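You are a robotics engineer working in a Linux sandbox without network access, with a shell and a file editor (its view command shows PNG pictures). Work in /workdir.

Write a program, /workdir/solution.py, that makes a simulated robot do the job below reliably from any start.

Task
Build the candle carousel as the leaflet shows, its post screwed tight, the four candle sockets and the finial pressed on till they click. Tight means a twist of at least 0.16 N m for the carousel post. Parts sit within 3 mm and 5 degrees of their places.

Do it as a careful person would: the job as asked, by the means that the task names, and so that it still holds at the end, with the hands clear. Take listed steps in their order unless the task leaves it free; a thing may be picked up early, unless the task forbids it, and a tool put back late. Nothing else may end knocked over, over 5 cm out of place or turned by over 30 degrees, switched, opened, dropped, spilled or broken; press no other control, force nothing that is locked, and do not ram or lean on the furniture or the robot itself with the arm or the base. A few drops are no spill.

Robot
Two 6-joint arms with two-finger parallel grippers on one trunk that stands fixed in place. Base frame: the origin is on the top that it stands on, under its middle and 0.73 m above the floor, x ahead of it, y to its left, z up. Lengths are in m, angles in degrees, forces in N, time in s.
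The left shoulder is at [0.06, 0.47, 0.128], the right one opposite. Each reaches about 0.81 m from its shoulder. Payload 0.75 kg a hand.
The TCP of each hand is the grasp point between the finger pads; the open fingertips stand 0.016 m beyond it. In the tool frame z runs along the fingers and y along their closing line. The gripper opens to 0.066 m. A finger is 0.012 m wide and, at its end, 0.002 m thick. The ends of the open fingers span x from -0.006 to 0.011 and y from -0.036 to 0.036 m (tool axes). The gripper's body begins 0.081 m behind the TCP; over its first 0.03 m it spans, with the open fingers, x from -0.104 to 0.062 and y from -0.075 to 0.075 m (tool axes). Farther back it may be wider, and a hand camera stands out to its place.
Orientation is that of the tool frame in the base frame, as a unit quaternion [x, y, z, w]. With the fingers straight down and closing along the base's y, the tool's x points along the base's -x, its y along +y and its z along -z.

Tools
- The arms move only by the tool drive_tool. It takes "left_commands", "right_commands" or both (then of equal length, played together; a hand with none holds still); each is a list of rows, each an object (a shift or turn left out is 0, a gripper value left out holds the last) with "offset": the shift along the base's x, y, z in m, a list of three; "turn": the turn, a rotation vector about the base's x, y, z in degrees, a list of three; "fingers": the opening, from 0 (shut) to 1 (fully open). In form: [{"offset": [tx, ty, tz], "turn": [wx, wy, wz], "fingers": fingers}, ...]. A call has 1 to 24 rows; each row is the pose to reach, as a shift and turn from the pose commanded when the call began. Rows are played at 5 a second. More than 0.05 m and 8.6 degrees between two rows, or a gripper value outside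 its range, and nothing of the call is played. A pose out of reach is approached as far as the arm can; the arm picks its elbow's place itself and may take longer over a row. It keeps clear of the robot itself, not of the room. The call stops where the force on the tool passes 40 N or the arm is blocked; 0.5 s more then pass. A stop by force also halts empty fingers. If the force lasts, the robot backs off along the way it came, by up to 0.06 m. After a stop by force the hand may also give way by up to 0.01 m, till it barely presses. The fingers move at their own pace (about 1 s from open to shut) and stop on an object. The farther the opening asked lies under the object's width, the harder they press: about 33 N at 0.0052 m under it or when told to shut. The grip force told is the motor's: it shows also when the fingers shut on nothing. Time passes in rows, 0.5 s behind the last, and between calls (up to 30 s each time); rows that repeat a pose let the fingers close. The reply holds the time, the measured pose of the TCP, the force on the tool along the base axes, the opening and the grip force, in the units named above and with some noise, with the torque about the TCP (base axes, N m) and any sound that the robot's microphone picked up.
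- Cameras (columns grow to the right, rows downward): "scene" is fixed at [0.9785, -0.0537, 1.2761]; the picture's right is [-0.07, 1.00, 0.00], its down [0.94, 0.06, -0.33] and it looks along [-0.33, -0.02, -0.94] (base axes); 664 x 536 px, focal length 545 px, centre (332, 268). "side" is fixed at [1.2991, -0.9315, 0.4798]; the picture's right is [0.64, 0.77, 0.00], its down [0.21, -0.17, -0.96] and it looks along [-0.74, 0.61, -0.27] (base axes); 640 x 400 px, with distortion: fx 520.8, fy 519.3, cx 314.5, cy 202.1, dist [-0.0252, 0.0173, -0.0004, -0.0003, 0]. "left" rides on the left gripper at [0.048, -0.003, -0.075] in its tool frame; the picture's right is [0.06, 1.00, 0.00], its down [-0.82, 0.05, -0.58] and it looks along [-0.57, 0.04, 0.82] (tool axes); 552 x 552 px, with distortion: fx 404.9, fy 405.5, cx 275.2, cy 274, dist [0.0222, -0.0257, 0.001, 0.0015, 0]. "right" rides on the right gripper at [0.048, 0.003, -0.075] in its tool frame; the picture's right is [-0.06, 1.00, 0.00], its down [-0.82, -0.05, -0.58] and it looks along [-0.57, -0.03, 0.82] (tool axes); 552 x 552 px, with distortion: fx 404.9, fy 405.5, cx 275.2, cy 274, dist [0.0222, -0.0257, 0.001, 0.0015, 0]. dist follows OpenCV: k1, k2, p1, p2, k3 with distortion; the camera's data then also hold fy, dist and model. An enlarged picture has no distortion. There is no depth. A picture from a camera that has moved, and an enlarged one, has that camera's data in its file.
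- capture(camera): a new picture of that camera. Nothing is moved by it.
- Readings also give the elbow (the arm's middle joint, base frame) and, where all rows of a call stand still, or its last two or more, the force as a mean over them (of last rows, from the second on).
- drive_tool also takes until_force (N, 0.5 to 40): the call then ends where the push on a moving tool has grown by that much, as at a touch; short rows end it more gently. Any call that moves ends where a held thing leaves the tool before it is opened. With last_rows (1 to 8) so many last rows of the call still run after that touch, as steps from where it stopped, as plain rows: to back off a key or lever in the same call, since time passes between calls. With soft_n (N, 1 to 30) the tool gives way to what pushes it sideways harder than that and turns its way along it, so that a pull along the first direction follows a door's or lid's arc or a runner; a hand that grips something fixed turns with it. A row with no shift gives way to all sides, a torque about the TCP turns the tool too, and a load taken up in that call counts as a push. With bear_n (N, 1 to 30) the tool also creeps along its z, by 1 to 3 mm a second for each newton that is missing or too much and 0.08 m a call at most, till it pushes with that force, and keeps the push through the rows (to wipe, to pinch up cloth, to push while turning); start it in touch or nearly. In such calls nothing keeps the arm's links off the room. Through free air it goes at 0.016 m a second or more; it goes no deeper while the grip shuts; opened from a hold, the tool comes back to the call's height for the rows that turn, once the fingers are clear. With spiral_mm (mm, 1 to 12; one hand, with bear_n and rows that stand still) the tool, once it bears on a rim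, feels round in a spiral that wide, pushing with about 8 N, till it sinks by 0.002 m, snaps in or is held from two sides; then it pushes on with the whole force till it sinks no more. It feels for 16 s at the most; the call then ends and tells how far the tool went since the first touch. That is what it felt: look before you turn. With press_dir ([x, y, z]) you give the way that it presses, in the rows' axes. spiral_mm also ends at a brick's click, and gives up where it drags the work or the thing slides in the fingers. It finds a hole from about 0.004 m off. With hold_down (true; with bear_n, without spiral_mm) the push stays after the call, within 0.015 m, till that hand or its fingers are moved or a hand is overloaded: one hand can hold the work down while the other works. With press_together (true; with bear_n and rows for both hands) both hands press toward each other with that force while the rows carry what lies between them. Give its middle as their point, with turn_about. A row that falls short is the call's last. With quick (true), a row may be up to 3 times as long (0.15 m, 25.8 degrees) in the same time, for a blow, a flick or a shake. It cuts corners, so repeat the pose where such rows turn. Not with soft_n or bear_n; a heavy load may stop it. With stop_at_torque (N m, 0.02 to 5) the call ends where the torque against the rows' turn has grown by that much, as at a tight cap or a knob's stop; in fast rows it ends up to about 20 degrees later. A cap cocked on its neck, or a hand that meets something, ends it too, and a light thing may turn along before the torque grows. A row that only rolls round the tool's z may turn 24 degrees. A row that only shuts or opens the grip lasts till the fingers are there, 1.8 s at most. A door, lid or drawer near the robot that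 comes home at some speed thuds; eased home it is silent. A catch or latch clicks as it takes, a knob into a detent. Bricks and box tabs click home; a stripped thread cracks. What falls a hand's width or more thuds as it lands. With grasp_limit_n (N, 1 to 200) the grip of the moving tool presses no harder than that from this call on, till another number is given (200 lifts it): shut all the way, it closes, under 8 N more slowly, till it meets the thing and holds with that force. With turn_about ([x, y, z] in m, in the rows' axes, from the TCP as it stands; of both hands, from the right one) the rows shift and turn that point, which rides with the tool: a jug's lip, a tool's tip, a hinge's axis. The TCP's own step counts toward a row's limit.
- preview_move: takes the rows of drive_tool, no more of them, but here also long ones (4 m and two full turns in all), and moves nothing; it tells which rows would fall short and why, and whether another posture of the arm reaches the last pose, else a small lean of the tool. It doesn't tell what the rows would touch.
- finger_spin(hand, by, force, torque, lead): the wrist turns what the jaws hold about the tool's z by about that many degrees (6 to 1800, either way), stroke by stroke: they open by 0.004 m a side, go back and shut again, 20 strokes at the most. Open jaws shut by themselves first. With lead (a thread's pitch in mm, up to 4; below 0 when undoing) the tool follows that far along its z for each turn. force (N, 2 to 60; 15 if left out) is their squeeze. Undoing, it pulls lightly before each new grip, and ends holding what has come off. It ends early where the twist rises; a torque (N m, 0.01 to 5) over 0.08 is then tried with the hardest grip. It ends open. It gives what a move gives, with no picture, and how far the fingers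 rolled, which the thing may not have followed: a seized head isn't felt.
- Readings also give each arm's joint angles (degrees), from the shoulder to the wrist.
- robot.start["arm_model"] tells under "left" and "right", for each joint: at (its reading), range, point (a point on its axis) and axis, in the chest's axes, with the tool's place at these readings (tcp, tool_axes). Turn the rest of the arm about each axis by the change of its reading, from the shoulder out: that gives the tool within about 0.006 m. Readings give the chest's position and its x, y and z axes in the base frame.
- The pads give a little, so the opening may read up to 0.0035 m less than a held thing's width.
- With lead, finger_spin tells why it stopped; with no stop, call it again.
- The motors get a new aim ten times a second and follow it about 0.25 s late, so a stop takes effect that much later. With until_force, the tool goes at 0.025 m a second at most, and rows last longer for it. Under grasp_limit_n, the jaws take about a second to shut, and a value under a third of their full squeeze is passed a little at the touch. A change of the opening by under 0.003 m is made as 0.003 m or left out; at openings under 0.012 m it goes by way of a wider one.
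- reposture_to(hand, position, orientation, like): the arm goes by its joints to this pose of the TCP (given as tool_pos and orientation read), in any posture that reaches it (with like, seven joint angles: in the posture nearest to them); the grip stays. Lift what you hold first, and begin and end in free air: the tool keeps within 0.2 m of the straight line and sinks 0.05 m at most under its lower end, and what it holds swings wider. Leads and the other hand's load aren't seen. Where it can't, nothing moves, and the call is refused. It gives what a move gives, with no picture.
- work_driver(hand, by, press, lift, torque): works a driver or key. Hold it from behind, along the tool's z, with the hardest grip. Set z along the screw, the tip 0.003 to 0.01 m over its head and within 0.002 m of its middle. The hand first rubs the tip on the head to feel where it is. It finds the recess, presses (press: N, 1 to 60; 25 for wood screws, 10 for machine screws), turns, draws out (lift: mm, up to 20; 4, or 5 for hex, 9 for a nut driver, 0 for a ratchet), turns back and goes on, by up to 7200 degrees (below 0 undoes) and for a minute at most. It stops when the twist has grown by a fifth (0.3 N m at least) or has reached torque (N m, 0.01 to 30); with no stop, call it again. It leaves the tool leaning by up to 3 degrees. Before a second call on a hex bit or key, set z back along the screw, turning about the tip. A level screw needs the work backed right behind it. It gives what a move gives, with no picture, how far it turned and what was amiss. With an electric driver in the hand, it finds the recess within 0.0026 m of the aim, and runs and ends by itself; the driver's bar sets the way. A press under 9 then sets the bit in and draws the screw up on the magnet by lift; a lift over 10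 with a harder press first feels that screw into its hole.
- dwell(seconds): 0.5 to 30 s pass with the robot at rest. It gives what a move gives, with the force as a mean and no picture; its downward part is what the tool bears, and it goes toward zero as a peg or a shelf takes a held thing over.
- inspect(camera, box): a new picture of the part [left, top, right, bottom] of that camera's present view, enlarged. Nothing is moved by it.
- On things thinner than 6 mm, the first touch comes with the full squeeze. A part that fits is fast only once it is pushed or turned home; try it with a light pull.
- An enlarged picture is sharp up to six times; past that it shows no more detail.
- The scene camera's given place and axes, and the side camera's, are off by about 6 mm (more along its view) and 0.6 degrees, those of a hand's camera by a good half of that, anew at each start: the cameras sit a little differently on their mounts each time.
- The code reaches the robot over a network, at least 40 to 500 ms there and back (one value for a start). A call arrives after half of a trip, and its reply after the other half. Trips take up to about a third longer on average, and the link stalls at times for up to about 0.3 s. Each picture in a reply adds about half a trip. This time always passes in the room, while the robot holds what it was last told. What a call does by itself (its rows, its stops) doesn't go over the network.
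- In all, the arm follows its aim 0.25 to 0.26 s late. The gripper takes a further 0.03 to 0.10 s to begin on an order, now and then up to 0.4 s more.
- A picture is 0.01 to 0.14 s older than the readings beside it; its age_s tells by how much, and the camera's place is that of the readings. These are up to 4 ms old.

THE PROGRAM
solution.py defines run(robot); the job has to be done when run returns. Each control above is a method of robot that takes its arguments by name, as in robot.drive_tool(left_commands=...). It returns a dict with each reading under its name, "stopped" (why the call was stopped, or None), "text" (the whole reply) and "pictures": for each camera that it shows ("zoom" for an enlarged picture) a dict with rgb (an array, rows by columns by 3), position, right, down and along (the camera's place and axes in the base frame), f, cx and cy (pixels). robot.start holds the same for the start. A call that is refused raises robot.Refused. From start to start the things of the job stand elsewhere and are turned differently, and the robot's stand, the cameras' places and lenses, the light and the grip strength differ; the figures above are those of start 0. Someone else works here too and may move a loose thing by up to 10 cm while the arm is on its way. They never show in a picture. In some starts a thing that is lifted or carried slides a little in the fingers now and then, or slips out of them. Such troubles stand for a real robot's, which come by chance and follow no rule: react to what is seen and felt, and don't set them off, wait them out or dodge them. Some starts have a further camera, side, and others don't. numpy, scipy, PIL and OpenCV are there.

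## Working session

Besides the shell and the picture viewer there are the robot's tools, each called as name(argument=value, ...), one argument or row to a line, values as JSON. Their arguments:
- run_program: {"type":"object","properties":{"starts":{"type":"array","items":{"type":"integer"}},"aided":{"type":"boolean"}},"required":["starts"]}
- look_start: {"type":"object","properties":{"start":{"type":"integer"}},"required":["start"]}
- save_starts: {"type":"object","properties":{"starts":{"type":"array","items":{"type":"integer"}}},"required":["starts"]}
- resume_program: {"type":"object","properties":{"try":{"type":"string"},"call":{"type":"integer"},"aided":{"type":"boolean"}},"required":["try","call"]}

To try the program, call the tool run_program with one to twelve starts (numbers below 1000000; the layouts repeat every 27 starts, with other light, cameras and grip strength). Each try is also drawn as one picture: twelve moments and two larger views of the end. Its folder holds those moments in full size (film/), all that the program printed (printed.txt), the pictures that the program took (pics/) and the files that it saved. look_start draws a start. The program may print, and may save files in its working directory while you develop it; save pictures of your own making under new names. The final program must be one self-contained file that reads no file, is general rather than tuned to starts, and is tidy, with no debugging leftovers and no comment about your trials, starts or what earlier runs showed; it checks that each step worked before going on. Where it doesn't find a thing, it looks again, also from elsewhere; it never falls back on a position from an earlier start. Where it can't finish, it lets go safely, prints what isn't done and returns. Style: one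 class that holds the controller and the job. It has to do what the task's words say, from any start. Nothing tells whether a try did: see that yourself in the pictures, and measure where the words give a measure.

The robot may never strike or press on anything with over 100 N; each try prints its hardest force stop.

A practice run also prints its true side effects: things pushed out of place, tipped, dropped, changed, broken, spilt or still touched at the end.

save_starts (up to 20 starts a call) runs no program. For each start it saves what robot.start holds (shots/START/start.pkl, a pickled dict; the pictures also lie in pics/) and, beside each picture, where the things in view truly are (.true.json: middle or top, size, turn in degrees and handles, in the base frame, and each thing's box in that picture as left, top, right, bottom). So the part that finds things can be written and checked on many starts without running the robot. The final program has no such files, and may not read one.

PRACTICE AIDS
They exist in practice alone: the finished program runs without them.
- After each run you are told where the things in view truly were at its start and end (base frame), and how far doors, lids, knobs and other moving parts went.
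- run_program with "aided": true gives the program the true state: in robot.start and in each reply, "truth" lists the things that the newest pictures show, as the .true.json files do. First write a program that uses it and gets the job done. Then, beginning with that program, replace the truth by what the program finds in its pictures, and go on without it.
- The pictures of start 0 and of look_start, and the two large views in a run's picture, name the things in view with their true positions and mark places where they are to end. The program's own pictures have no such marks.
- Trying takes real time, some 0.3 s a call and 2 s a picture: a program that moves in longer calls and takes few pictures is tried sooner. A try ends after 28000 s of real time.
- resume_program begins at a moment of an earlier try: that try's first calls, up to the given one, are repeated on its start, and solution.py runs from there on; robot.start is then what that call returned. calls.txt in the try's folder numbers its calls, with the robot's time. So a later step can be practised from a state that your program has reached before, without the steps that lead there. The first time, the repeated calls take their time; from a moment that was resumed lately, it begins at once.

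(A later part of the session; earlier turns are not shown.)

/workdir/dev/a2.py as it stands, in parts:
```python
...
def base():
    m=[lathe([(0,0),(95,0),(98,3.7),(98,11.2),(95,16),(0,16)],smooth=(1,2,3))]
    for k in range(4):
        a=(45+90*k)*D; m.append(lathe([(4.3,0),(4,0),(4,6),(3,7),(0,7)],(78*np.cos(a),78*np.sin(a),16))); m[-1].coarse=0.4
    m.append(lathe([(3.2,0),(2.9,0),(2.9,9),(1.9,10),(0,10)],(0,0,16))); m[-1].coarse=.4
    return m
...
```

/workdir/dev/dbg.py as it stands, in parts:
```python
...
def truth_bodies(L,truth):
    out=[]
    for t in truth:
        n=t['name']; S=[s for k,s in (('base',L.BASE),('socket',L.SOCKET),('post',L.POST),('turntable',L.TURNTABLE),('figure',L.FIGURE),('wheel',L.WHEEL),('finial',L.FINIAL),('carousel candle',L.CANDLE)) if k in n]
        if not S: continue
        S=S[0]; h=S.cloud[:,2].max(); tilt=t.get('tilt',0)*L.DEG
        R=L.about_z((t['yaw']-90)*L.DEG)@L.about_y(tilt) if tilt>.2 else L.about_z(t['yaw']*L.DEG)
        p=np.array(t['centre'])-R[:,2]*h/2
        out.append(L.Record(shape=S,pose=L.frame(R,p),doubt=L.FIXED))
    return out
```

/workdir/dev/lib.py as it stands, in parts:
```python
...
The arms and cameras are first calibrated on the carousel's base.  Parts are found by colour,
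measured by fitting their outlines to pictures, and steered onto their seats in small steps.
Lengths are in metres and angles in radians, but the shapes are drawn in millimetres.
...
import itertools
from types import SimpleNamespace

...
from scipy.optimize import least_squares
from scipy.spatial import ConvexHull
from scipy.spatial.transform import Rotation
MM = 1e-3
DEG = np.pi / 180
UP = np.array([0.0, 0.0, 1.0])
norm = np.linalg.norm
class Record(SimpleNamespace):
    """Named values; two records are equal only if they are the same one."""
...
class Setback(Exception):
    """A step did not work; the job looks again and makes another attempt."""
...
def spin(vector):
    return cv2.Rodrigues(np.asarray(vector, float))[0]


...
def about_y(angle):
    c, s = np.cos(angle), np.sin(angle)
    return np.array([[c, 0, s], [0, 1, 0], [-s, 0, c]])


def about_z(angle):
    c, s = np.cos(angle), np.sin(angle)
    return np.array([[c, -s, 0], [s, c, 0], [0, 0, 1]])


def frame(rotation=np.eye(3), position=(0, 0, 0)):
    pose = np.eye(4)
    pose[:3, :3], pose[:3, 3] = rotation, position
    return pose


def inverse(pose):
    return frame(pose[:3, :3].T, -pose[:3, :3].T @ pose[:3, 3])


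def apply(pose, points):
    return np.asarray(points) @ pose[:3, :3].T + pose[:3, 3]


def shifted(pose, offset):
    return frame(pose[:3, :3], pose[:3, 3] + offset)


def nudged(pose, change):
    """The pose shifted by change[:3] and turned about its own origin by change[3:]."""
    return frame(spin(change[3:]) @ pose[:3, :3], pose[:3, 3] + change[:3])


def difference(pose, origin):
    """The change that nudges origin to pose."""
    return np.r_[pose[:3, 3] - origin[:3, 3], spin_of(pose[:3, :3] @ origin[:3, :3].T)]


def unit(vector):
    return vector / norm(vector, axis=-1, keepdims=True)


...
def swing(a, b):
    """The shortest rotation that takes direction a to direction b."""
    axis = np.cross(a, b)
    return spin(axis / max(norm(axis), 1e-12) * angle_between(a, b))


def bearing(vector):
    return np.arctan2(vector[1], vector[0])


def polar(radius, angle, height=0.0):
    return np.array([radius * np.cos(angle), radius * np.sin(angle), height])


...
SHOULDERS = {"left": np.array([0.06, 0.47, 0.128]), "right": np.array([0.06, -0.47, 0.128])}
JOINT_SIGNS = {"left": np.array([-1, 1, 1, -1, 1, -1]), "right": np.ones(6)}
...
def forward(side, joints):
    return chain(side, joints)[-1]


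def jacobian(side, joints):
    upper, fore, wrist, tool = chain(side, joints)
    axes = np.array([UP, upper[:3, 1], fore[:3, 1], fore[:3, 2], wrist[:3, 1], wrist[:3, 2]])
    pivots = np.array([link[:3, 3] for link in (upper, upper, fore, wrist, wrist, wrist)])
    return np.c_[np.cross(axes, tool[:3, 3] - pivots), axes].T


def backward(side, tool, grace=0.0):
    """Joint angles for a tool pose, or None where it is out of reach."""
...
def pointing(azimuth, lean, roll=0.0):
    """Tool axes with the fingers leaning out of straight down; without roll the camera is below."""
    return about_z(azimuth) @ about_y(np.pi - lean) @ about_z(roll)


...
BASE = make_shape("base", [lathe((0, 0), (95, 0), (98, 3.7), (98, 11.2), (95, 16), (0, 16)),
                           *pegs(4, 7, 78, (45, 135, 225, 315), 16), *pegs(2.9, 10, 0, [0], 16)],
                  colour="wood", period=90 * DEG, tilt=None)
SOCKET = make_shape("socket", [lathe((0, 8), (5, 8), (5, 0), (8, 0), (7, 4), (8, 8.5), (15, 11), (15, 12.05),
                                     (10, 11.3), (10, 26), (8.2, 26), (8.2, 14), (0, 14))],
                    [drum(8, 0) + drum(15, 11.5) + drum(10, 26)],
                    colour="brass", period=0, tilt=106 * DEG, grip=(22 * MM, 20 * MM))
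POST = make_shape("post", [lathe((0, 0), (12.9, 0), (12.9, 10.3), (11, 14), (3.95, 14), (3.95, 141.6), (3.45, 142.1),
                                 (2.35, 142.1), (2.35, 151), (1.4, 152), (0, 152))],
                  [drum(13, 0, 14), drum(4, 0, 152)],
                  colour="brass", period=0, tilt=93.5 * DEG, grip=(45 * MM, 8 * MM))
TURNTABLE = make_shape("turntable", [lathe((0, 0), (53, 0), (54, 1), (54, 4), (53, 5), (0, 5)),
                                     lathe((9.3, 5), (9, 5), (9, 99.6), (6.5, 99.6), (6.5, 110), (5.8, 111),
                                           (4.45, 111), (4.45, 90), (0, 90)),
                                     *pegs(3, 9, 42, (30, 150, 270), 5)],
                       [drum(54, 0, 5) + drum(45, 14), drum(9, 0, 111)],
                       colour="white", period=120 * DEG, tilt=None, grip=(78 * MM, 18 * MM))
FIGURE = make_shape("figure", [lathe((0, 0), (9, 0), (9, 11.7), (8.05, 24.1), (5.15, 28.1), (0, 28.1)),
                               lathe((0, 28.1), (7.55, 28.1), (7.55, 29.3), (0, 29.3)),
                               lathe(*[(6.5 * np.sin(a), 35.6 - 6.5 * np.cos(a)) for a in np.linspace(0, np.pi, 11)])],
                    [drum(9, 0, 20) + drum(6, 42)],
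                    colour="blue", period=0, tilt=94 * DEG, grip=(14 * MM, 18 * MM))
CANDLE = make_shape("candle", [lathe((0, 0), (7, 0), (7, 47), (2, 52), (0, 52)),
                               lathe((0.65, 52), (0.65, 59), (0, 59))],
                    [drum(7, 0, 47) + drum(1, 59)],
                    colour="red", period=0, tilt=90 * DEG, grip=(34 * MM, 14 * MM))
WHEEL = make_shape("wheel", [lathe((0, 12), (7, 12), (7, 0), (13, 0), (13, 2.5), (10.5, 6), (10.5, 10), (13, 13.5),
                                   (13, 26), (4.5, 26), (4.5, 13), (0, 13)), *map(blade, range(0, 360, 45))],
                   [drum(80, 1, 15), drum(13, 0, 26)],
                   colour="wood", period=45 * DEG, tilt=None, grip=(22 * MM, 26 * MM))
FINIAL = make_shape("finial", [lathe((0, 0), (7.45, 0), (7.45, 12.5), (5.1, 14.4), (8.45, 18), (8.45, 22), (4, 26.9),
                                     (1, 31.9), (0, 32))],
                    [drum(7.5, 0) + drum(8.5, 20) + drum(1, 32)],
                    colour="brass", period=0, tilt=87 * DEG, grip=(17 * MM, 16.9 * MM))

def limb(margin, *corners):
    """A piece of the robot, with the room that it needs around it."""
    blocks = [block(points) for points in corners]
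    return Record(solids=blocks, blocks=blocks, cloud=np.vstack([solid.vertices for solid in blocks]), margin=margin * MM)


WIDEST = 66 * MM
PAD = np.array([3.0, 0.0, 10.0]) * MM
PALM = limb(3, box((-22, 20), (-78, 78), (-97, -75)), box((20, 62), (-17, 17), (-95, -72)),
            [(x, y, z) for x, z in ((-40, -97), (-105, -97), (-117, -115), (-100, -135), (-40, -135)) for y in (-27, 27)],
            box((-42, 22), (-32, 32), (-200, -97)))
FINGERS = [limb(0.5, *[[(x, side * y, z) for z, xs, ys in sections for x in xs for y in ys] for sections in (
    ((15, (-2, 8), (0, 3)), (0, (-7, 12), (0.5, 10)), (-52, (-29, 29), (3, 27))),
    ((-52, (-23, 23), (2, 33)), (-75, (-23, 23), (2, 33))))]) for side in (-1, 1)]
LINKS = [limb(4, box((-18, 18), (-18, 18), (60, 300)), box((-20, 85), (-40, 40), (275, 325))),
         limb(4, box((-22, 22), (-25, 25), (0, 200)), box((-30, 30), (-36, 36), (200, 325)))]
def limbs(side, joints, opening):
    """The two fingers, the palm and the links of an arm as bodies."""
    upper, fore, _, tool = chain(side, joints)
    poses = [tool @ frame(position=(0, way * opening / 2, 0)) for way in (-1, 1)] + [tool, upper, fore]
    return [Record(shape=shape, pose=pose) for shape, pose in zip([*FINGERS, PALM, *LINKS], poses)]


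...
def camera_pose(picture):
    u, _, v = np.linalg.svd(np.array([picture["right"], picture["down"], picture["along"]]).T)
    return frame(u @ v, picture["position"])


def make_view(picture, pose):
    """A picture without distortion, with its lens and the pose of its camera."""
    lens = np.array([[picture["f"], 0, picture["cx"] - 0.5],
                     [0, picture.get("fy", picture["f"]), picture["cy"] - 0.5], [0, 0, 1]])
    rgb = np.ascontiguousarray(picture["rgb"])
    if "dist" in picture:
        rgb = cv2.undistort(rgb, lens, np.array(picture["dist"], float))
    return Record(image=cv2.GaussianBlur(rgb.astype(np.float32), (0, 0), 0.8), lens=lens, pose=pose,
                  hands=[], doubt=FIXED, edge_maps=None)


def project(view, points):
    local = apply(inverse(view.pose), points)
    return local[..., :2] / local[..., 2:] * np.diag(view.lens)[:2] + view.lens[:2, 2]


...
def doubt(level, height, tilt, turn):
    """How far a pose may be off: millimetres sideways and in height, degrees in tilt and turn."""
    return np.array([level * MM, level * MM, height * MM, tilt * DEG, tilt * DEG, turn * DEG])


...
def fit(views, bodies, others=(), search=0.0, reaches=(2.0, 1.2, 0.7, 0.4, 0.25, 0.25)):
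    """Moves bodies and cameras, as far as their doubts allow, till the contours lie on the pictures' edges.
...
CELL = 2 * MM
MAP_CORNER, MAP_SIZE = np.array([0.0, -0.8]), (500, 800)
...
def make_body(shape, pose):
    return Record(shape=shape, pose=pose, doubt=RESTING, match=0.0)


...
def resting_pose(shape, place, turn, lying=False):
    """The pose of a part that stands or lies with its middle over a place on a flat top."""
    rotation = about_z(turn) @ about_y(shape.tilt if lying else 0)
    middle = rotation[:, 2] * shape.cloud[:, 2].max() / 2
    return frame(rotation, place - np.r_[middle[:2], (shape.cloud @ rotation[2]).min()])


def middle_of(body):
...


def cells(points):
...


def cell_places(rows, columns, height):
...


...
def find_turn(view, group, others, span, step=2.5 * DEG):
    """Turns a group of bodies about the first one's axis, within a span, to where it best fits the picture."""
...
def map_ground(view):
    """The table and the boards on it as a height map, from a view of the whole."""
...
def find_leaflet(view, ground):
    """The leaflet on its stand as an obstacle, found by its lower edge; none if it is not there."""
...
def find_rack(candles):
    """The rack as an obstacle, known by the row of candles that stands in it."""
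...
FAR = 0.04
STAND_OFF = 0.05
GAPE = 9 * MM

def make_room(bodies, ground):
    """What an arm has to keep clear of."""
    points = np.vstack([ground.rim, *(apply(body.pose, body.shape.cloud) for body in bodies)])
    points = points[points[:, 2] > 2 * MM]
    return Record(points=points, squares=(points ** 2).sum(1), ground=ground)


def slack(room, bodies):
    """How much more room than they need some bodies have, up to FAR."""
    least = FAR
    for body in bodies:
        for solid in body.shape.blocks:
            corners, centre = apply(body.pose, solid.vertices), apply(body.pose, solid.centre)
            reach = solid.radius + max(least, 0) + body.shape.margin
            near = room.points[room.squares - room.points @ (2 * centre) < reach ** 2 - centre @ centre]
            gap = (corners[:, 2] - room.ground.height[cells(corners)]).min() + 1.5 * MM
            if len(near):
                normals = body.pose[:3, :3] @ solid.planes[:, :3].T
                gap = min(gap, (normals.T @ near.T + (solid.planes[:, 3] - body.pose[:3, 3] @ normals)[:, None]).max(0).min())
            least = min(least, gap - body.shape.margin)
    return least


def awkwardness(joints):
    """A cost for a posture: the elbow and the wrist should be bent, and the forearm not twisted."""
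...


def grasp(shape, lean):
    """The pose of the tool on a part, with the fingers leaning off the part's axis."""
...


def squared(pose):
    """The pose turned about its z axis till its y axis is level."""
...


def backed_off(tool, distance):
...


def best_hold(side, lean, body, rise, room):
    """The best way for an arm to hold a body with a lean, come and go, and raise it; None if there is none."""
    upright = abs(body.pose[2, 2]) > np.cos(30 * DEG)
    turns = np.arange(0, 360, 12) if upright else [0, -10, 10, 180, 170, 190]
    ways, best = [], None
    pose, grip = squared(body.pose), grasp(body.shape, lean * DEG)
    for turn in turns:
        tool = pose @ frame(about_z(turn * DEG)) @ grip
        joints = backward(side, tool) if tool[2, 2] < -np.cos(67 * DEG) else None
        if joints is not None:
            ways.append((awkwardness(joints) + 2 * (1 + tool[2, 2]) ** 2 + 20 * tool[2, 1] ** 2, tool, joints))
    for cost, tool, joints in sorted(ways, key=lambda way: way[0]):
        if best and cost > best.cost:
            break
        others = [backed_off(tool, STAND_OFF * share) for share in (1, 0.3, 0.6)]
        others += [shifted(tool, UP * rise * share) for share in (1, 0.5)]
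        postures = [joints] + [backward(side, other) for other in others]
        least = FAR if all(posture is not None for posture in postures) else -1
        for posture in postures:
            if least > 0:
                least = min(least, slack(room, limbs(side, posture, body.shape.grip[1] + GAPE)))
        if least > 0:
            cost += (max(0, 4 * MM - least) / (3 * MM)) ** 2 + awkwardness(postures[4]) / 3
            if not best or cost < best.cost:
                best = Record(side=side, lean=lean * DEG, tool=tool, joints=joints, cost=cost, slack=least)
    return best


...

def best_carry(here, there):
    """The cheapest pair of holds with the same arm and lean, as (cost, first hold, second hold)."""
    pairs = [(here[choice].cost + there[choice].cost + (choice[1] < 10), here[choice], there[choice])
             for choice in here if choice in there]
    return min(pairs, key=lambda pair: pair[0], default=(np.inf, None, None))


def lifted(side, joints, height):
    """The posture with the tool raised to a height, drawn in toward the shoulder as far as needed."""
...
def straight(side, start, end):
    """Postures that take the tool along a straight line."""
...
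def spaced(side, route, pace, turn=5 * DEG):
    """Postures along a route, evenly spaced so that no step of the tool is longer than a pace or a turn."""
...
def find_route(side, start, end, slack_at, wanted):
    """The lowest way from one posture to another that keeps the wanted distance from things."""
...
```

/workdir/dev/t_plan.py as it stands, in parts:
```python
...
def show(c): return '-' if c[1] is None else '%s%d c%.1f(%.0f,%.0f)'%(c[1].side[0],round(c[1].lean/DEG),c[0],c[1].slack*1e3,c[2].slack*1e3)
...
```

```bash
cd /workdir/dev; python - <<'E'
s=open('p5.py').read()
a=s.index('def best_hold'); b=s.index('def best_carry')
s=s[:a]+'''def best_hold(side, grip, body, rise, room, skews=(0,)):
    """The best way for an arm to have a grip on a body, to come and go, and to raise it; None if there is none."""
    pose, ways, best = squared(body.pose), [], None
    upright = abs(pose[2, 2]) > np.cos(30 * DEG)
    grip = frame(about_z(np.pi / 2 - bearing(grip[:3, 1]))) @ grip
    for turn, skew in itertools.product(*((range(0, 360, 12), [0]) if upright else ((0, -10, 10, 180, 170, 190), skews))):
        tool = pose @ frame(about_z(turn * DEG)) @ grip
        tool = nudged(tool @ frame(position=PAD), [0, 0, 0, 0, 0, skew * DEG]) @ frame(position=-PAD)
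        joints = backward(side, tool) if tool[2, 2] < -np.cos(67 * DEG) else None
        if joints is not None:
            ways.append((awkwardness(joints) + 2 * (1 + tool[2, 2]) ** 2 + 20 * tool[2, 1] ** 2 + abs(skew) / 4, tool, joints))
    for cost, tool, joints in sorted(ways, key=lambda way: way[0]):
        if best and cost > best.cost:
            break
        others = [backed_off(tool, STAND_OFF), backed_off(tool, STAND_OFF / 3), shifted(tool, UP * rise)]
        postures = [joints] + [backward(side, other) for other in others]
        least = 4 * MM if all(posture is not None for posture in postures) else 0
        for posture in postures:
            if least > 0:
                least = slack(room, limbs(side, posture, body.shape.grip[1] + GAPE), least)
        if least > 0:
            cost += ((4 * MM - least) / (3 * MM)) ** 2 + awkwardness(postures[-1]) / 3
            if not best or cost < best.cost:
                best = Record(side=side, grip=grip, tool=tool, joints=joints, cost=cost, slack=least)
    return best


def all_holds(body, rise, room, choices=None, skews=(0,)):
    """The best hold on a body for each arm and lean that has one."""
    choices = itertools.product(SHOULDERS, range(-175, 180, 5)) if choices is None else choices
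    found = {(side, lean): best_hold(side, grasp(body.shape, lean * DEG), body, rise, room, skews) for side, lean in choices}
    return {choice: hold for choice, hold in found.items() if hold}


'''+s[b:]
s=s.replace('''def slack(room, bodies):
    """How much more room than they need some bodies have, up to FAR."""
    least = FAR
''','''def slack(room, bodies, least=FAR):
    """How much more room than they need some bodies have, up to a limit."""
''')
open('p5.py','w').write(s)
s=open('p2.py').read()
a=s.index('\n\ndef limb(')
s=s[:a]+'''
# The leaflet's order, and for each part the seats that it offers: guest, place, depth of the fit.
ORDER = [SOCKET, POST, TURNTABLE, FIGURE, CANDLE, WHEEL, FINIAL]
SEATS = {BASE: [(SOCKET, polar(78, angle * DEG, 16), 7) for angle in (45, 135, 225, 315)] + [(POST, UP * 16, 10)],
         SOCKET: [(CANDLE, UP * 14, 12)],
         POST: [(TURNTABLE, UP * 14, 138), (WHEEL, UP * 113.6, 38.4), (FINIAL, UP * 142.1, 10)],
         TURNTABLE: [(FIGURE, polar(42, angle * DEG, 5), 9) for angle in (30, 150, 270)]}
'''+s[a:]
open('p2.py','w').write(s)
E
cat > p6.py <<'E'

def find_spots(ground, room):
    """Free places to set a part down: some between the arms and some near each of them."""
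    places = cell_places(*np.nonzero(ground.flat[::8, ::8]), 0.0) * 8 - np.r_[7 * MAP_CORNER + 3.5 * CELL, 0]
    places[:, 2] = ground.height[cells(places)]
    above = room.points[room.points[:, 2] > ground.height[cells(room.points)] + 3 * MM]
    free = cKDTree(above[:, :2]).query(places[:, :2])[0]
    reach = np.array([norm(places[:, :2] - shoulder[:2], axis=1) for shoulder in SHOULDERS.values()])
    spots = []
    for count, remoteness in ((4, reach.max(0)), (2, abs(reach[0] - 0.42)), (2, abs(reach[1] - 0.42))):
        cost = np.where((free > 0.03) & (places[:, 0] > 0.3), remoteness - 3 * np.minimum(free, 0.06), np.inf)
        for _ in range(count):
            if np.isfinite(cost.min()):
                spots.append(places[cost.argmin()])
                cost[norm(places - spots[-1], axis=1) < 0.06] = np.inf
    return spots


def plan_carry(part, seats, room):
    """The first hold and the goal (a seat or a resting place) of the cheapest way to get a part seated."""
    here = all_holds(part, LIFT, room, skews=(0, -15, 15, -30, 30))
    options, stations = [], []
    for seat in seats:
        cost, first, _ = best_carry(here, seat.holds)
        options.append((cost, first, seat))
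    for lying in (False, True)[:1 + bool(part.shape.tilt)]:
        if not here or min(option[0] for option in options) < REGRASP * (1 + lying):
            break
        rest = make_room([body for body in room.bodies if body is not part], room.ground)
        for place, turn in itertools.product(find_spots(room.ground, rest), range(0, 360, 60) if lying else [0]):
            stop = Record(shape=part.shape, pose=resting_pose(part.shape, place, turn * DEG, lying), host=None, depth=0.0)
            if slack(rest, [make_body(part.shape, shifted(stop.pose, UP * 0.01))]) > 4 * MM:
                stop.holds = all_holds(stop, LIFT, rest, {choice for holds in (here, *(s.holds for s in seats)) for choice in holds})
                stop.ahead = min(best_carry(stop.holds, seat.holds)[0] for seat in seats) + REGRASP
                stations.append(stop)
        for stop in stations:
            ahead = min(stop.ahead, *(best_carry(stop.holds, other.holds)[0] + REGRASP + other.ahead for other in stations))
            cost, first, _ = best_carry(here, stop.holds)
            options.append((cost + ahead, first, stop))
    return min(options, key=lambda option: option[0])


# ---------------------------------------------------------------------------- calibration

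def calibration_postures(side, target, slack_at, count=9):
    """Safe postures whose pictures of a target tell the most about an arm, in a short order."""
    sight, random, choices = unit(np.array([-0.42, 0.0, 0.91])), np.random.default_rng(0), []
    for azimuth, lean, roll, distance in random.uniform((-80, -15, -100, 0.24), (80, 75, 100, 0.42), (1500, 4)):
        axes = pointing(bearing(target - SHOULDERS[side]) + azimuth * DEG, lean * DEG, roll * DEG)
        tool = frame(axes, target - axes @ (sight * distance + (0.048, 0, -0.075)))
        joints = backward(side, tool)
        if len(choices) < 150 and joints is not None and joints[4] > 22 * DEG and slack_at(joints) > 0.05:
            slopes = np.c_[jacobian(side, joints) * 3 * DEG, np.vstack([axes, 0 * axes]) * 4 * MM]
            slopes[:3] += np.cross(slopes[3:].T, target - tool[:3, 3]).T
            choices.append((joints, np.c_[slopes / doubt(0.7, 0.7, 0.3, 0.3)[:, None], 15 * np.eye(6)[:, [0, 1, 5]]]))
    known, chosen = np.eye(12), []
    for _ in range(min(count, len(choices))):
        k = np.argmax([np.linalg.slogdet(known + slopes.T @ slopes)[1] for _, slopes in choices])
        joints, slopes = choices.pop(k)
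        known += slopes.T @ slopes
        chosen.append(joints)
    ordered = []
    while chosen:
        last = ordered[-1] if ordered else np.mean(chosen, 0)
        ordered.append(chosen.pop(np.argmin(norm(np.array(chosen) - last, axis=1))))
    return ordered


def sight_base(view, pose, others, search):
    """Where a view sees the base, in the camera's axes, and the weights of that; None if it does not."""
    body = make_body(BASE, pose)
    body.doubt = doubt(30, 30, 6, 6)
    if search:
        fit([view], [body], others, search, reaches=(14, 9, 6, 4, 2.5, 1.5))
        find_turn(view, [body], others, 30 * DEG, 1 * DEG)
    fit([view], [body], others, reaches=(2.5, 1.5, 1, 0.6, 0.4))
    if body.match < 0.5:
        return None
    covariance = body.covariance + np.diag(doubt(0.4, 0.4, 0.15, 0.15) ** 2)
    return Record(seen=inverse(view.pose) @ body.pose, weights=np.linalg.cholesky(np.linalg.inv(covariance)).T)


def solve_calibration(samples, base, eye):
    """Joint offsets, camera mounts, the scene camera and the base that best explain sightings of the base."""
    spread = np.r_[np.tile(np.r_[np.full(6, 3 * DEG), doubt(4, 4, 0.4, 0.4)], 2), doubt(6, 10, 0.6, 0.6), doubt(50, 0.01, 0.01, 20)]

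    def unpack(unknowns):
        *arms, scene, place = (unknowns * spread).reshape(6, 6)
        return dict(zip(SHOULDERS, (arms[:2], arms[2:]))), nudged(eye, scene), nudged(base, place)

    def misfit(unknowns):
        arms, scene, place = unpack(unknowns)
        rows = [unknowns]
        for sample in samples:
            camera = scene
            if sample.side:
                offsets, mount = arms[sample.side]
                camera = forward(sample.side, sample.reading + offsets) @ nudged(sample.mount, mount)
            errors = sample.weights @ difference(camera @ sample.seen, place)
            rows.append(errors / (1 + errors @ errors / 40) ** 0.25)
        return np.concatenate(rows)

    return unpack(least_squares(misfit, np.zeros(36), method="lm", ftol=1e-5).x)

E
sed -i 's/from scipy.spatial import ConvexHull/from scipy.spatial import ConvexHull, cKDTree/' p1.py
sed -i 's/^GAPE = 9 \* MM/LIFT = 0.03\nGAPE = 9 * MM\nREGRASP = 3.0/; s/return Record(points=points, squares/return Record(bodies=bodies, points=points, squares/' p5.py
cat > p7.py <<'E'

# ---------------------------------------------------------------------------- the robot

# A joint sticks till its aim is this far ahead of it, and then yields like a spring (N m a radian).
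PLAY = np.array([0.12, 1.05, 0.42, 0.1, 0.12, 0.05]) * DEG
STIFFNESS = np.array([43, 265, 227, 10.4, 37, 10.4])


class Carousel:
    """Drives the two arms and builds the carousel."""

    def __init__(self, robot):
        self.robot = robot
        self.arms = {side: Record(side=side, offsets=np.zeros(6), trim=np.zeros(6), play=PLAY.copy(), held=None)
                     for side in SHOULDERS}
        self.note(robot.start)
        for side, arm in self.arms.items():
            arm.aim = arm.reading
            arm.given_mount = arm.mount = inverse(arm.tool) @ camera_pose(robot.start["pictures"][side])
        self.eye = camera_pose(robot.start["pictures"]["scene"])
        self.base, self.ground, self.calibrated = None, None, False
        self.fixtures, self.loose, self.built, self.seats = [], [], [], []

    # ------------------------------------------------------------------------ moving

    def update(self, arm, joints=None, tool=None):
        """Works out where an arm and its load are, from readings of its joints and of its tool."""
        if tool is not None:
            scale = 1 / doubt(0.05, 0.05, 0.04, 0.04)
            slopes = np.vstack([jacobian(arm.side, joints) * scale[:, None], np.eye(6) / (0.3 * DEG)])
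            misfit = np.r_[difference(tool, forward(arm.side, joints)) * scale, np.zeros(6)]
            arm.reading = joints + np.linalg.lstsq(slopes, misfit, rcond=None)[0]
        arm.joints = arm.reading + arm.offsets + arm.trim
        arm.tool = forward(arm.side, arm.joints)
        if arm.held:
            arm.held.pose = arm.tool @ inverse(arm.grip)

    def note(self, reply):
        for side, arm in self.arms.items():
            arm.opening = reply[side + "_gripper_width"]
            self.update(arm, np.delete(reply[side + "_joint angles"], 2) * DEG * JOINT_SIGNS[side],
                        frame(Rotation.from_quat(reply[side + "_orientation"]).as_matrix(), reply[side + "_tool_pos"]))
        return reply

    def drive(self, arm, aims, **options):
        """Plays a list of aims for the joint readings."""
        poses = [forward(arm.side, joints) for joints in (arm.aim, *aims)]
        for first in range(0, len(aims), 24):
            changes = [difference(pose, poses[first]) for pose in poses[first + 1:first + 25]]
            rows = [{"offset": change[:3].tolist(), "turn": (change[3:] / DEG).tolist()} for change in changes]
            reply = self.note(self.robot.drive_tool(**{arm.side + "_commands": rows}, **options))
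            if reply["stopped"]:
                arm.aim = arm.reading
                raise Setback(f"the {arm.side} arm was stopped: {reply['stopped']}")
        arm.aim = aims[-1]
        return reply

    def follow(self, arm, postures, pace=0.03, free=True):
        """Leads the joints through postures with their play taken up; in free air the aim then joins the arm."""
        path = spaced(arm.side, [arm.aim, *(joints - arm.offsets - arm.trim for joints in postures)], pace)
        aims = list(path[1:] + arm.play * np.clip(np.diff(path, axis=0) / (0.05 * DEG), -1, 1))
        reply = self.drive(arm, aims + [aims[-1], path[-1]])
        if free:
            arm.aim = arm.reading
        return reply

    def move(self, arm, tool, tolerance=2 * MM, pace=0.012):
        """Takes the tool along a straight line to a pose, and corrects it till it is within a tolerance."""
        for attempt in range(6):
            error = difference(tool, arm.tool)
            if norm(error * [1, 1, 0.6, 0.04, 0.04, 0.04]) < tolerance:
                break
            gain = 0.7 if attempt and norm(error[:3]) < 1.5 * MM else 1.0
            self.follow(arm, straight(arm.side, arm.tool, nudged(arm.tool, error * gain)), pace)

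    def set_fingers(self, arm, opening):
        row = {"fingers": min(1.0, opening / WIDEST)}
        return self.note(self.robot.drive_tool(**{arm.side + "_commands": [row, row]}))

    def bodies(self):
        held = [arm.held for arm in self.arms.values()]
        return [body for body in (*self.fixtures, *self.built, *self.loose) if body not in held]

    def slack_for(self, arm, least=FAR):
        """A function that tells how much room an arm and its load have in a posture."""
        room = make_room(self.bodies(), self.ground)

        def slack_at(joints):
            load = [Record(shape=arm.held.shape, pose=forward(arm.side, joints) @ inverse(arm.grip))] if arm.held else []
            return slack(room, limbs(arm.side, joints, arm.opening) + load, least)
        return slack_at

    def travel(self, arm, joints):
        """Takes an arm to a posture, over whatever is in the way."""
        arm.trim = np.zeros(6)
        self.update(arm)
        wanted = 0.02 if self.calibrated else 0.05
        self.follow(arm, find_route(arm.side, arm.joints, joints, self.slack_for(arm, wanted), wanted))

    def park(self, arm):
        way = np.sign(SHOULDERS[arm.side][1])
        joints = backward(arm.side, frame(pointing(way * 35 * DEG, 10 * DEG), (0.28, way * 0.62, 0.3)))
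        if self.ground is None:
            self.follow(arm, [lifted(arm.side, arm.joints, 0.33), joints])
        elif np.abs(joints - arm.joints).max() > 10 * DEG:
            self.travel(arm, joints)

    def take_turn(self, side):
        """The arm of a side, with the other one out of its way."""
        for arm in self.arms.values():
            if arm.side != side:
                self.park(arm)
        return self.arms[side]

    # ------------------------------------------------------------------------ looking

    def hand_view(self, arm):
        picture = self.robot.capture(camera=arm.side)["pictures"][arm.side]
        self.update(arm, arm.reading, camera_pose(picture) @ inverse(arm.given_mount))
        view = make_view(picture, arm.tool @ arm.mount)
        view.hands = limbs(arm.side, arm.joints, arm.opening)[:2]
        return view

    def scene_view(self, points=None):
        """A picture from the scene camera, enlarged to take in some points if they are given."""
        if points is None:
            picture = self.robot.capture(camera="scene")["pictures"]["scene"]
        else:
            whole = make_view(self.robot.start["pictures"]["scene"], self.eye)
            pixels, size = project(whole, points), np.array(whole.image.shape[1::-1])
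            span = size * min(1.0, max(1 / 6, *np.ptp(pixels, axis=0) / size))
            corner = ((pixels.min(0) + pixels.max(0) - span) / 2).clip(0, size - span)
            picture = self.robot.inspect(camera="scene", box=np.r_[corner, corner + span].round().astype(int).tolist())["pictures"]["zoom"]
        view = make_view(picture, self.eye)
        view.hands = [body for arm in self.arms.values() for body in limbs(arm.side, arm.joints, arm.opening)]
        return view

    def calibrate(self):
        """Finds the joints' offsets and the cameras' true places from pictures of the base."""
        given_eye, first_guess = self.eye, self.base.pose
        others = [body for body in self.bodies() if body is not self.base]

        def camera_of(sample):
            arm = self.arms.get(sample.side)
            return forward(arm.side, sample.reading + arm.offsets) @ arm.mount if arm else self.eye

        def sight(sample, search):
            sample.view.pose = camera_of(sample)
            sighting = sight_base(sample.view, self.base.pose, others, search)
            vars(sample).update(vars(sighting) if sighting else {"seen": None})

        def solve():
            arms, self.eye, self.base.pose = solve_calibration([s for s in samples if s.seen is not None], first_guess, given_eye)
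            for side, (offsets, mount) in arms.items():
                arm = self.arms[side]
                arm.offsets, arm.mount = offsets, nudged(arm.given_mount, mount)
                self.update(arm)

        samples = [Record(side=None, view=self.scene_view(apply(self.base.pose, BASE.cloud * 1.15)))]
        sight(samples[0], 0.01)
        for side in SHOULDERS:
            arm = self.take_turn(side)
            for joints in calibration_postures(side, self.base.pose[:3, 3], self.slack_for(arm, 0.06)):
                self.travel(arm, joints)
                view = self.hand_view(arm)
                view.hands = []
                samples.append(Record(side=side, view=view, reading=arm.reading, mount=arm.given_mount))
                sight(samples[-1], 0.08)
                solve()
        for sample in samples:
            sight(sample, 0.0)
        solve()
        self.samples = samples
        self.calibrated = True

    def measure(self, arm, bodies, search=0.0, scene=True):
        """Fits bodies to the hand's and the scene's picture, and corrects the arm's place and its grip."""
        views = [self.hand_view(arm)]
        views[0].doubt = doubt(1.0, 1.0, 0.25, 0.25)
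        if scene:
            views.append(self.scene_view(np.vstack([apply(body.pose, body.shape.cloud[::5]) for body in bodies])))
        others = [body for body in self.bodies() if body not in bodies]
        fit(views, bodies, others, search)
        tool = views[0].pose @ inverse(arm.mount)
        scale = 1 / doubt(0.1, 0.1, 0.05, 0.05)
        slopes = np.vstack([jacobian(arm.side, arm.joints) * scale[:, None], np.eye(6) / (2 * DEG)])
        arm.trim = arm.trim + np.linalg.lstsq(slopes, np.r_[difference(tool, arm.tool) * scale, np.zeros(6)], rcond=None)[0]
        if arm.held in bodies:
            arm.grip = inverse(arm.held.pose) @ tool
        self.update(arm)
        return views

    # ------------------------------------------------------------------------ handling

    def pick(self, part, hold):
        arm = self.take_turn(hold.side)
        width = part.shape.grip[1]
        self.set_fingers(arm, width + GAPE)
        self.travel(arm, backward(arm.side, backed_off(hold.tool, STAND_OFF)))
        planned = inverse(part.pose) @ hold.tool
        part.doubt = doubt(6, 1, 2, 10)
        self.measure(arm, [part], 0.012, scene=False)
        if part.match < 0.5:
            raise Setback(f"the {part.shape.name} is not where it was")
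        self.move(arm, backed_off(part.pose @ planned, 0.022))
        part.doubt = doubt(1, 1, 1, 3)
        self.measure(arm, [part], scene=False)
        self.move(arm, part.pose @ planned, 0.8 * MM, 0.006)
        self.set_fingers(arm, 0.0)
        if not -6 * MM < arm.opening - width < 3 * MM:
            raise Setback(f"the fingers missed the {part.shape.name}")
        arm.held, arm.grip = part, hold.grip
        part.pose = arm.tool @ inverse(arm.grip)
        self.move(arm, shifted(arm.tool, UP * LIFT), 4 * MM, 0.006)
        part.doubt = doubt(1.5, 1.5, 3, 3)
        self.measure(arm, [part], 0.004, scene=False)
        return arm

    def tool_for(self, arm, pose, near):
        """The tool's pose, turned like another one, that puts the held part on a pose whatever its spin."""
        part = near @ inverse(arm.grip)
        return frame(swing(part[:3, 2], pose[:3, 2]) @ part[:3, :3], pose[:3, 3]) @ arm.grip

    def lower(self, arm, tool, step=2.5 * MM):
        """Lowers the tool in steps to a pose or onto what stops it; gives the height that is left."""
        while True:
            error = difference(tool, arm.tool)
            aimed = forward(arm.side, arm.aim + arm.offsets + arm.trim)
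            strain, height = arm.tool[2, 3] - aimed[2, 3], arm.tool[2, 3]
            if error[2] > -0.3 * MM or strain > 4 * MM:
                return -error[2]
            change = error * (0.6 if strain < 1 * MM else 0.0)
            change[2] = -min(step, max(-error[2], 1.5 * MM))
            self.follow(arm, straight(arm.side, aimed, nudged(aimed, change)), free=False)
            if height - arm.tool[2, 3] > -0.6 * change[2]:
                arm.aim = arm.reading

    def relax(self, arm):
        self.drive(arm, spaced(arm.side, [arm.aim, arm.reading], 0.01)[1:])

    def release(self, arm):
        self.relax(arm)
        self.set_fingers(arm, arm.held.shape.grip[1] + GAPE)
        arm.held, arm.aim = None, arm.reading
        self.move(arm, backed_off(arm.tool, STAND_OFF), 5 * MM, 0.006)

    def bring(self, arm, goal):
        """Carries the held part to just above a goal; gives the tool's pose at the goal."""
        hold = best_hold(arm.side, arm.grip, goal, goal.depth + 0.012, make_room(self.bodies() + [goal], self.ground))
        if hold is None:
            raise Setback(f"the {goal.shape.name} cannot be put there as it is held")
        above = backward(arm.side, shifted(hold.tool, UP * (goal.depth + 0.012)))
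        self.travel(arm, lifted(arm.side, above, hold.tool[2, 3] + goal.depth + 0.025))
        self.move(arm, shifted(hold.tool, UP * (goal.depth + 0.008)))
        return hold.tool

    def line_up(self, arm, seat, near, height):
        """Steers the held part to a height over its seat by what the cameras show."""
        for look in range(5):
            arm.held.doubt = doubt(1.5, 1.5, 3, 3)
            seat.host.doubt = doubt(0.5, 0.2, 0.1, 0.3)
            self.measure(arm, [arm.held, seat.host], 0.0 if look else 0.004)
            seat.pose = seat.host.pose @ frame(position=seat.place)
            tool = self.tool_for(arm, seat.pose, near)
            above = shifted(tool, UP * height)
            error = difference(above, arm.tool)
            self.move(arm, above, 0.6 * MM)
            if norm(error * [1, 1, 0.3, 0.02, 0.02, 0.02]) < 1.5 * MM:
                break
        return tool

    def add_seats(self, host):
        for shape, place, depth in SEATS.get(host.shape, []):
            self.seats.append(Record(shape=shape, host=host, place=place * MM, depth=depth * MM,
                                     pose=host.pose @ frame(position=place * MM)))

    def choose(self, shape):
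        """A loose part of a shape, the hold to pick it up with, and where to take it."""
        seats = [seat for seat in self.seats if seat.shape is shape]
        room = make_room(self.bodies(), self.ground)
        for seat in seats:
            seat.holds = all_holds(seat, seat.depth + 0.012, make_room(self.bodies() + [seat], self.ground))
        plans = [(*plan_carry(part, seats, room), part) for part in self.loose if part.shape is shape]
        cost, hold, goal, part = min(plans, key=lambda plan: plan[0], default=(np.inf,) * 4)
        if cost == np.inf:
            raise Setback(f"no {shape.name} is within reach")
        return part, hold, goal
E
cat > h0.py <<'E'


# ---- development hooks
import pickle, time, os
np.set_printoptions(linewidth=200, suppress=True, precision=2)
E6 = np.repeat([MM, DEG], 3)
def truth_bodies(truth):
    out=[]
    for t in truth:
        n=t['name']; S=[s for k,s in (('base',BASE),('socket',SOCKET),('post',POST),('turntable',TURNTABLE),('figure',FIGURE),('wheel',WHEEL),('finial',FINIAL),('carousel candle',CANDLE)) if k in n]
        if not S: continue
        S=S[0]; tilt=t.get('tilt',0)*DEG
        R=about_z((t['yaw']-90)*DEG)@about_y(tilt) if tilt>.2 else about_z(t['yaw']*DEG)
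        out.append(make_body(S,frame(R,np.array(t['centre'])-R[:,2]*S.height/2)))
    return out
SHAPES={s.name:s for s in [BASE,*ORDER]}
LIMBS=[*FINGERS,PALM,*LINKS]
class Spy:
    def __init__(s,r): s.r=r; s.start=r.start; s.Refused=r.Refused; s.n=0; s.last=None; s.pics=[]
    def __getattr__(s,k):
        def call(**kw):
            s.n+=1; s.last=getattr(s.r,k)(**kw)
            if s.last.get('pictures'): s.pics.append(s.last)
            return s.last
        return call
class Pk(pickle.Pickler):
    def persistent_id(s,o):
        if isinstance(o,Record):
            for k,v in SHAPES.items():
                if o is v: return k
            for k,v in enumerate(LIMBS):
                if o is v: return k
    def reducer_override(s,o):
        if type(o) is Record: return (SimpleNamespace,(),dict(vars(o)))
        return NotImplemented
class Un(pickle.Unpickler):
    def persistent_load(s,k): return SHAPES[k] if isinstance(k,str) else LIMBS[k]
    def find_class(s,m,n): return Record if n=='SimpleNamespace' else super().find_class(m,n)
def dump(o,f):
    with open(f,'wb') as h: Pk(h).dump(o)
def load(f):
    with open(f,'rb') as h: return Un(h).load()
def slim(v): return Record(**{**vars(v),'image':v.image.round().astype(np.uint8),'edge_maps':None})
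class Dev(Carousel):
    def __init__(s,robot,state=None):
        s.k=0
        if state:
            vars(s).update(load(state)); s.robot=Spy(robot); s.robot.start=s.start0; s.robot.n=s.n0
        else: super().__init__(Spy(robot))
    def save(s,name):
        d={k:v for k,v in vars(s).items() if k not in('robot','samples')}; d['start0']=s.robot.start; d['n0']=s.robot.n
        dump(d,name+'.pkl'); print('saved',name,'call',s.robot.n)
    def measure(s,arm,bodies,search=0.0,scene=True):
        before=[b.pose for b in bodies]; t0=arm.tool; n=len(s.robot.pics)
        views=super().measure(arm,bodies,search,scene); s.k+=1
        truth=[t for r in s.robot.pics[n:] for t in r.get('truth',[])]; s.robot.pics=[]
        dump(dict(views=[slim(v) for v in views],bodies=bodies,before=before,t0=t0,arm=arm,others=[b for b in s.bodies() if b not in bodies and b.shape.name in SHAPES],truth=truth),'m%03d.pkl'%s.k)
        print('m%d'%s.k,'tool',(difference(arm.tool,t0)/E6).round(1),*['%s %s %.2f'%(b.shape.name[:4],(difference(b.pose,p)/E6).round(1),b.match) for b,p in zip(bodies,before)])
        return views
    def true_survey(s):
        v=s.scene_view(); B=truth_bodies(s.robot.last['truth'])
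        if s.base is None: s.base=[b for b in B if b.shape is BASE][0]; s.built=[s.base]
        s.loose=[b for b in B if b.shape is not BASE and not any(o.shape is b.shape and norm(middle_of(o)-middle_of(b))<.008 for o in s.built)]
        if s.ground is None or not s.seats:
            s.ground=map_ground(v); s.fixtures=find_leaflet(v,s.ground)+find_rack([b for b in B if b.shape is CANDLE])
E
cat > e7.py <<'E'
def run(robot):
    c=Dev(robot); t=time.time()
    for arm in c.arms.values(): c.park(arm)
    c.true_survey(); B=c.base.pose; e0=c.eye
    c.calibrate(); print('cal %.0fs'%(time.time()-t),'base',difference(c.base.pose,B)/E6,'eye',difference(c.eye,e0)/E6)
    for a in c.arms.values(): print(a.side,a.offsets/DEG,difference(a.mount,a.given_mount)/E6)
    R=[]
    for s in c.samples:
        if s.seen is None: print('unseen',s.side); continue
        a=c.arms.get(s.side); C=forward(a.side,s.reading+a.offsets)@a.mount if a else c.eye; R.append(difference(C@s.seen,c.base.pose)/E6)
    print('rms',np.sqrt((np.array(R)**2).mean(0)),'max',np.abs(R).max(0))
    dump([Record(**{**vars(s),'view':slim(s.view)}) for s in c.samples],'cal.pkl')
    for arm in c.arms.values(): c.park(arm)
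    c.true_survey(); c.add_seats(c.base); c.save('s0')
E
cat > mk <<'E'
#!/bin/bash
cd /workdir/dev; cat p1.py p2.py p3.py p4.py p5.py p6.py p7.py h0.py > lib.py; [ -n "$1" ] && cat lib.py $1 > ../solution.py; python -c "import lib"
E
chmod +x mk; ./mk e7.py
cat > t1.py <<'E'
from lib import *
from dbg import draw,sheet
log=pickle.load(open(f'runs/010_start3/log.pkl','rb')); B=truth_bodies(log[0]['truth']); p=log[0]['pictures']['scene']; v=make_view(p,camera_pose(p))
g=map_ground(v); fx=find_leaflet(v,g); room=make_room(B+fx,g); base=[b for b in B if b.shape is BASE][0]
for side in SHOULDERS:
    t=time.time(); f=lambda j:slack(room,limbs(side,j,.066),.06); P=calibration_postures(side,base.pose[:3,3],f); print(time.time()-t)
    for j in P: print((j/DEG).round(),forward(side,j)[:3,3])
    t=time.time()
    for a,b in zip(P,P[1:]): r=find_route(side,a,b,f,.05); print([round(forward(side,j)[2,3],2) for j in r],end='')
    print(time.time()-t)
print(np.array(find_spots(g,room)))
E
python t1.py
```

```text
0.6746599674224854
[-11.  32.  77. -49.  88.  31.] [0.48 0.23 0.12]
[-16.  -6. 138. -82.  49.  34.] [0.34 0.24 0.13]
[ -0.  -5. 135. -72.  44. 153.] [0.41 0.34 0.11]
[-11.  37.  52. -38.  83. 148.] [0.58 0.25 0.18]
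[-56.   4. 102.  33.  53.  31.] [0.38 0.15 0.18]
[-71.  16.  78.  27.  85. -38.] [0.29 0.08 0.2 ]
[-71.  16.  66.  23.  98. -34.] [0.28 0.08 0.25]
[ -63.   14.   91.   22.   50. -118.] [0.34 0.04 0.16]
[  -9.   24.   88.  -60.   61. -164.] [0.54 0.24 0.15]
[np.float64(0.12), np.float64(0.13), np.float64(0.13)][np.float64(0.13), np.float64(0.12), np.float64(0.11)][np.float64(0.11), np.float64(0.18), np.float64(0.18)][np.float64(0.38), np.float64(0.38), np.float64(0.18)][np.float64(0.24), np.float64(0.24), np.float64(0.2)][np.float64(0.2), np.float64(0.25), np.float64(0.25)][np.float64(0.25), np.float64(0.16), np.float64(0.16)][np.float64(0.2), np.float64(0.2), np.float64(0.15)]0.6353209018707275
0.5443325042724609
[ 71.  43.  40. -35.  96. -10.] [0.35 0.01 0.18]
[ 64.  41.  34. -10.  94.  61.] [0.34 0.03 0.2 ]
[ 69.  29.  56. -18.  69. 122.] [0.32 0.06 0.21]
[  74.   -4.  147. -108.   46.   58.] [ 0.29 -0.18  0.11]
[  50.   -7.  154. -158.   36.   84.] [ 0.33 -0.22  0.1 ]
[ 29.   2. 130.  88.  43. -33.] [ 0.34 -0.16  0.13]
[ 11.  29.  77.  45.  79. -86.] [ 0.51 -0.25  0.13]
[ 25.  55.  39.  42.  84. -90.] [ 0.54 -0.1   0.08]
[  20.   50.   33.   42.   82. -153.] [ 0.59 -0.14  0.17]
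[np.float64(0.18), np.float64(0.2), np.float64(0.2)][np.float64(0.2), np.float64(0.21), np.float64(0.21)][np.float64(0.24), np.float64(0.24), np.float64(0.11)][np.float64(0.11), np.float64(0.1), np.float64(0.1)][np.float64(0.2), np.float64(0.2), np.float64(0.13)][np.float64(0.24), np.float64(0.24), np.float64(0.13)][np.float64(0.13), np.float64(0.08), np.float64(0.08)][np.float64(0.08), np.float64(0.17), np.float64(0.17)]0.5365116596221924
[[ 0.34  0.    0.  ]
 [ 0.34 -0.06  0.  ]
 [ 0.34  0.07  0.  ]
 [ 0.3  -0.13  0.  ]
 [ 0.4   0.23  0.  ]
 [ 0.47  0.58  0.  ]
 [ 0.3  -0.13  0.  ]
 [ 0.48 -0.49  0.  ]]
```

```bash
cd /workdir/dev; python - <<'E'
s=open('p6.py').read()
s=s.replace("""        if len(choices) < 150 and joints is not None and joints[4] > 22 * DEG and slack_at(joints) > 0.05:
""","""        if len(choices) < 150 and joints is not None and awkwardness(joints) < 2 and tool[2, 3] > 0.15 and slack_at(joints) > 0.055:
""")
s=s.replace("""    ordered = []
    while chosen:
        last = ordered[-1] if ordered else np.mean(chosen, 0)
        ordered.append(chosen.pop(np.argmin(norm(np.array(chosen) - last, axis=1))))
""","""    ordered = [chosen.pop(np.argmax([forward(side, joints)[2, 3] for joints in chosen]))]
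    while chosen:
        ordered.append(chosen.pop(np.argmin(norm(np.array(chosen) - ordered[-1], axis=1))))
""").replace("(1500, 4)","(3000, 4)")
open('p6.py','w').write(s)
E
./mk e7.py
```

```text
(no output)
```

run_program(
  starts=[0],
  aided=true,
)

```text
start 0: the program ran to its end; ended at 142 s after 51 calls; force stops 0; side effects: none; picture: runs/011_start0/film.png
truly, at the start (base frame, m): carousel base middle [0.464, 0.068, 0.013], turned -160.0 degrees; carousel candle middle [0.65, -0.318, 0.04], turned 94.0 degrees; carousel candle middle [0.606, -0.321, 0.04], turned 94.0 degrees; carousel candle middle [0.562, -0.324, 0.04], turned 94.0 degrees; carousel candle middle [0.518, -0.328, 0.04], turned 94.0 degrees; carousel turntable middle [0.636, 0.344, 0.066], turned 160.0 degrees; choir figure middle [0.479, -0.292, 0.031], turned -136.0 degrees; choir figure middle [0.402, -0.257, 0.031], turned -53.0 degrees; choir figure middle [0.589, -0.202, 0.031], turned 136.0 degrees; carousel fan wheel middle [0.378, 0.449, 0.023], turned 43.0 degrees; carousel post middle [0.412, -0.17, 0.086], turned 94.0 degrees; candle socket middle [0.542, -0.277, 0.023], turned 105.0 degrees; candle socket middle [0.641, -0.185, 0.023], turned -88.0 degrees; candle socket middle [0.491, -0.096, 0.013], turned -1.0 degrees; candle socket middle [0.516, -0.178, 0.023], turned 62.0 degrees; carousel finial middle [0.642, 0.475, 0.008], turned 36.0 degrees
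truly, at the end (base frame, m): carousel base middle [0.464, 0.068, 0.013], turned -160.0 degrees; carousel candle middle [0.65, -0.318, 0.04], turned 94.0 degrees; carousel candle middle [0.606, -0.321, 0.04], turned 94.0 degrees; carousel candle middle [0.562, -0.324, 0.04], turned 94.0 degrees; carousel candle middle [0.518, -0.328, 0.04], turned 94.0 degrees; carousel turntable middle [0.636, 0.344, 0.066], turned 160.0 degrees; choir figure middle [0.479, -0.292, 0.031], turned -136.0 degrees; choir figure middle [0.402, -0.257, 0.031], turned -53.0 degrees; choir figure middle [0.589, -0.202, 0.031], turned 136.0 degrees; carousel fan wheel middle [0.378, 0.449, 0.023], turned 43.0 degrees; carousel post middle [0.412, -0.17, 0.086], turned 94.0 degrees; candle socket middle [0.542, -0.277, 0.023], turned 105.0 degrees; candle socket middle [0.641, -0.185, 0.023], turned -88.0 degrees; candle socket middle [0.491, -0.096, 0.013], turned -1.0 degrees; candle socket middle [0.516, -0.178, 0.023], turned 62.0 degrees; carousel finial middle [0.642, 0.475, 0.008], turned 36.0 degrees
cal 121s base [-0.75 -1.16 -0.    0.   -0.   -0.07] eye [-4.55  0.92 -2.25 -0.39  0.04  0.29]
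left [ 1.73 -0.06 -0.16 -4.42  1.79  3.08] [-0.27 -1.28 -3.14 -0.13 -0.19  0.07]
right [ 0.31  0.11 -0.12 -0.93  0.34  0.14] [-6.27 -0.26  4.69 -0.2  -0.19  0.  ]
rms [0.27 0.29 0.29 0.13 0.16 0.12] max [0.69 0.68 0.65 0.28 0.34 0.22]
saved s0 call 51
```

```bash
cd /workdir/dev; cat >> h0.py <<'E'
    def show(s,arm,tool,tag=''):
        r=s.robot.last; k=arm.side
        print(tag,(difference(arm.tool,tool)/E6).round(1),'F',r.get(k+'_wrist_force'),'T',r.get(k+'_ft_torque'),'w%.1f'%(arm.opening*1e3),*[(q,r[q]) for q in r if 'sound' in q or 'heard' in q])
E
cat > e8.py <<'E'
def run(robot):
    c=Dev(robot,'/workdir/runs/011_start0/s0.pkl'); t=time.time()
    part,hold,goal=c.choose(SOCKET); print('%.1fs'%(time.time()-t),part.pose[:3,3],hold.side,hold.joints/DEG,goal.pose[:3,3])
    arm=c.pick(part,hold); c.show(arm,arm.tool,'picked'); print('grip',difference(arm.grip,hold.grip)/E6)
    near=c.bring(arm,goal); tool=c.line_up(arm,goal,near,goal.depth+.003); c.show(arm,tool,'lined'); c.save('s1')
    left=c.lower(arm,tool); c.show(arm,tool,'lowered')
    rest=arm.aim; J=jacobian(arm.side,arm.joints)
    for force in range(3,34,3):
        F=np.array([0,0,-force]); push=J.T@np.r_[F,np.cross(arm.tool[:3,:3]@PAD,F)]/STIFFNESS
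        aim=rest+push+arm.play*np.clip(push/(.1*DEG),-1,1)
        r=c.drive(arm,list(spaced(arm.side,[arm.aim,aim],.005)[1:])+[aim]); c.show(arm,tool,'f%d'%force)
        if 'click' in r['text']: print(r['text'][-400:],list(r)); break
    c.release(arm); part.doubt=doubt(2,2,3,3); c.measure(arm,[part,c.base]); print(difference(part.pose,goal.pose)/E6)
E
./mk e8.py
```

```text
(no output)
```

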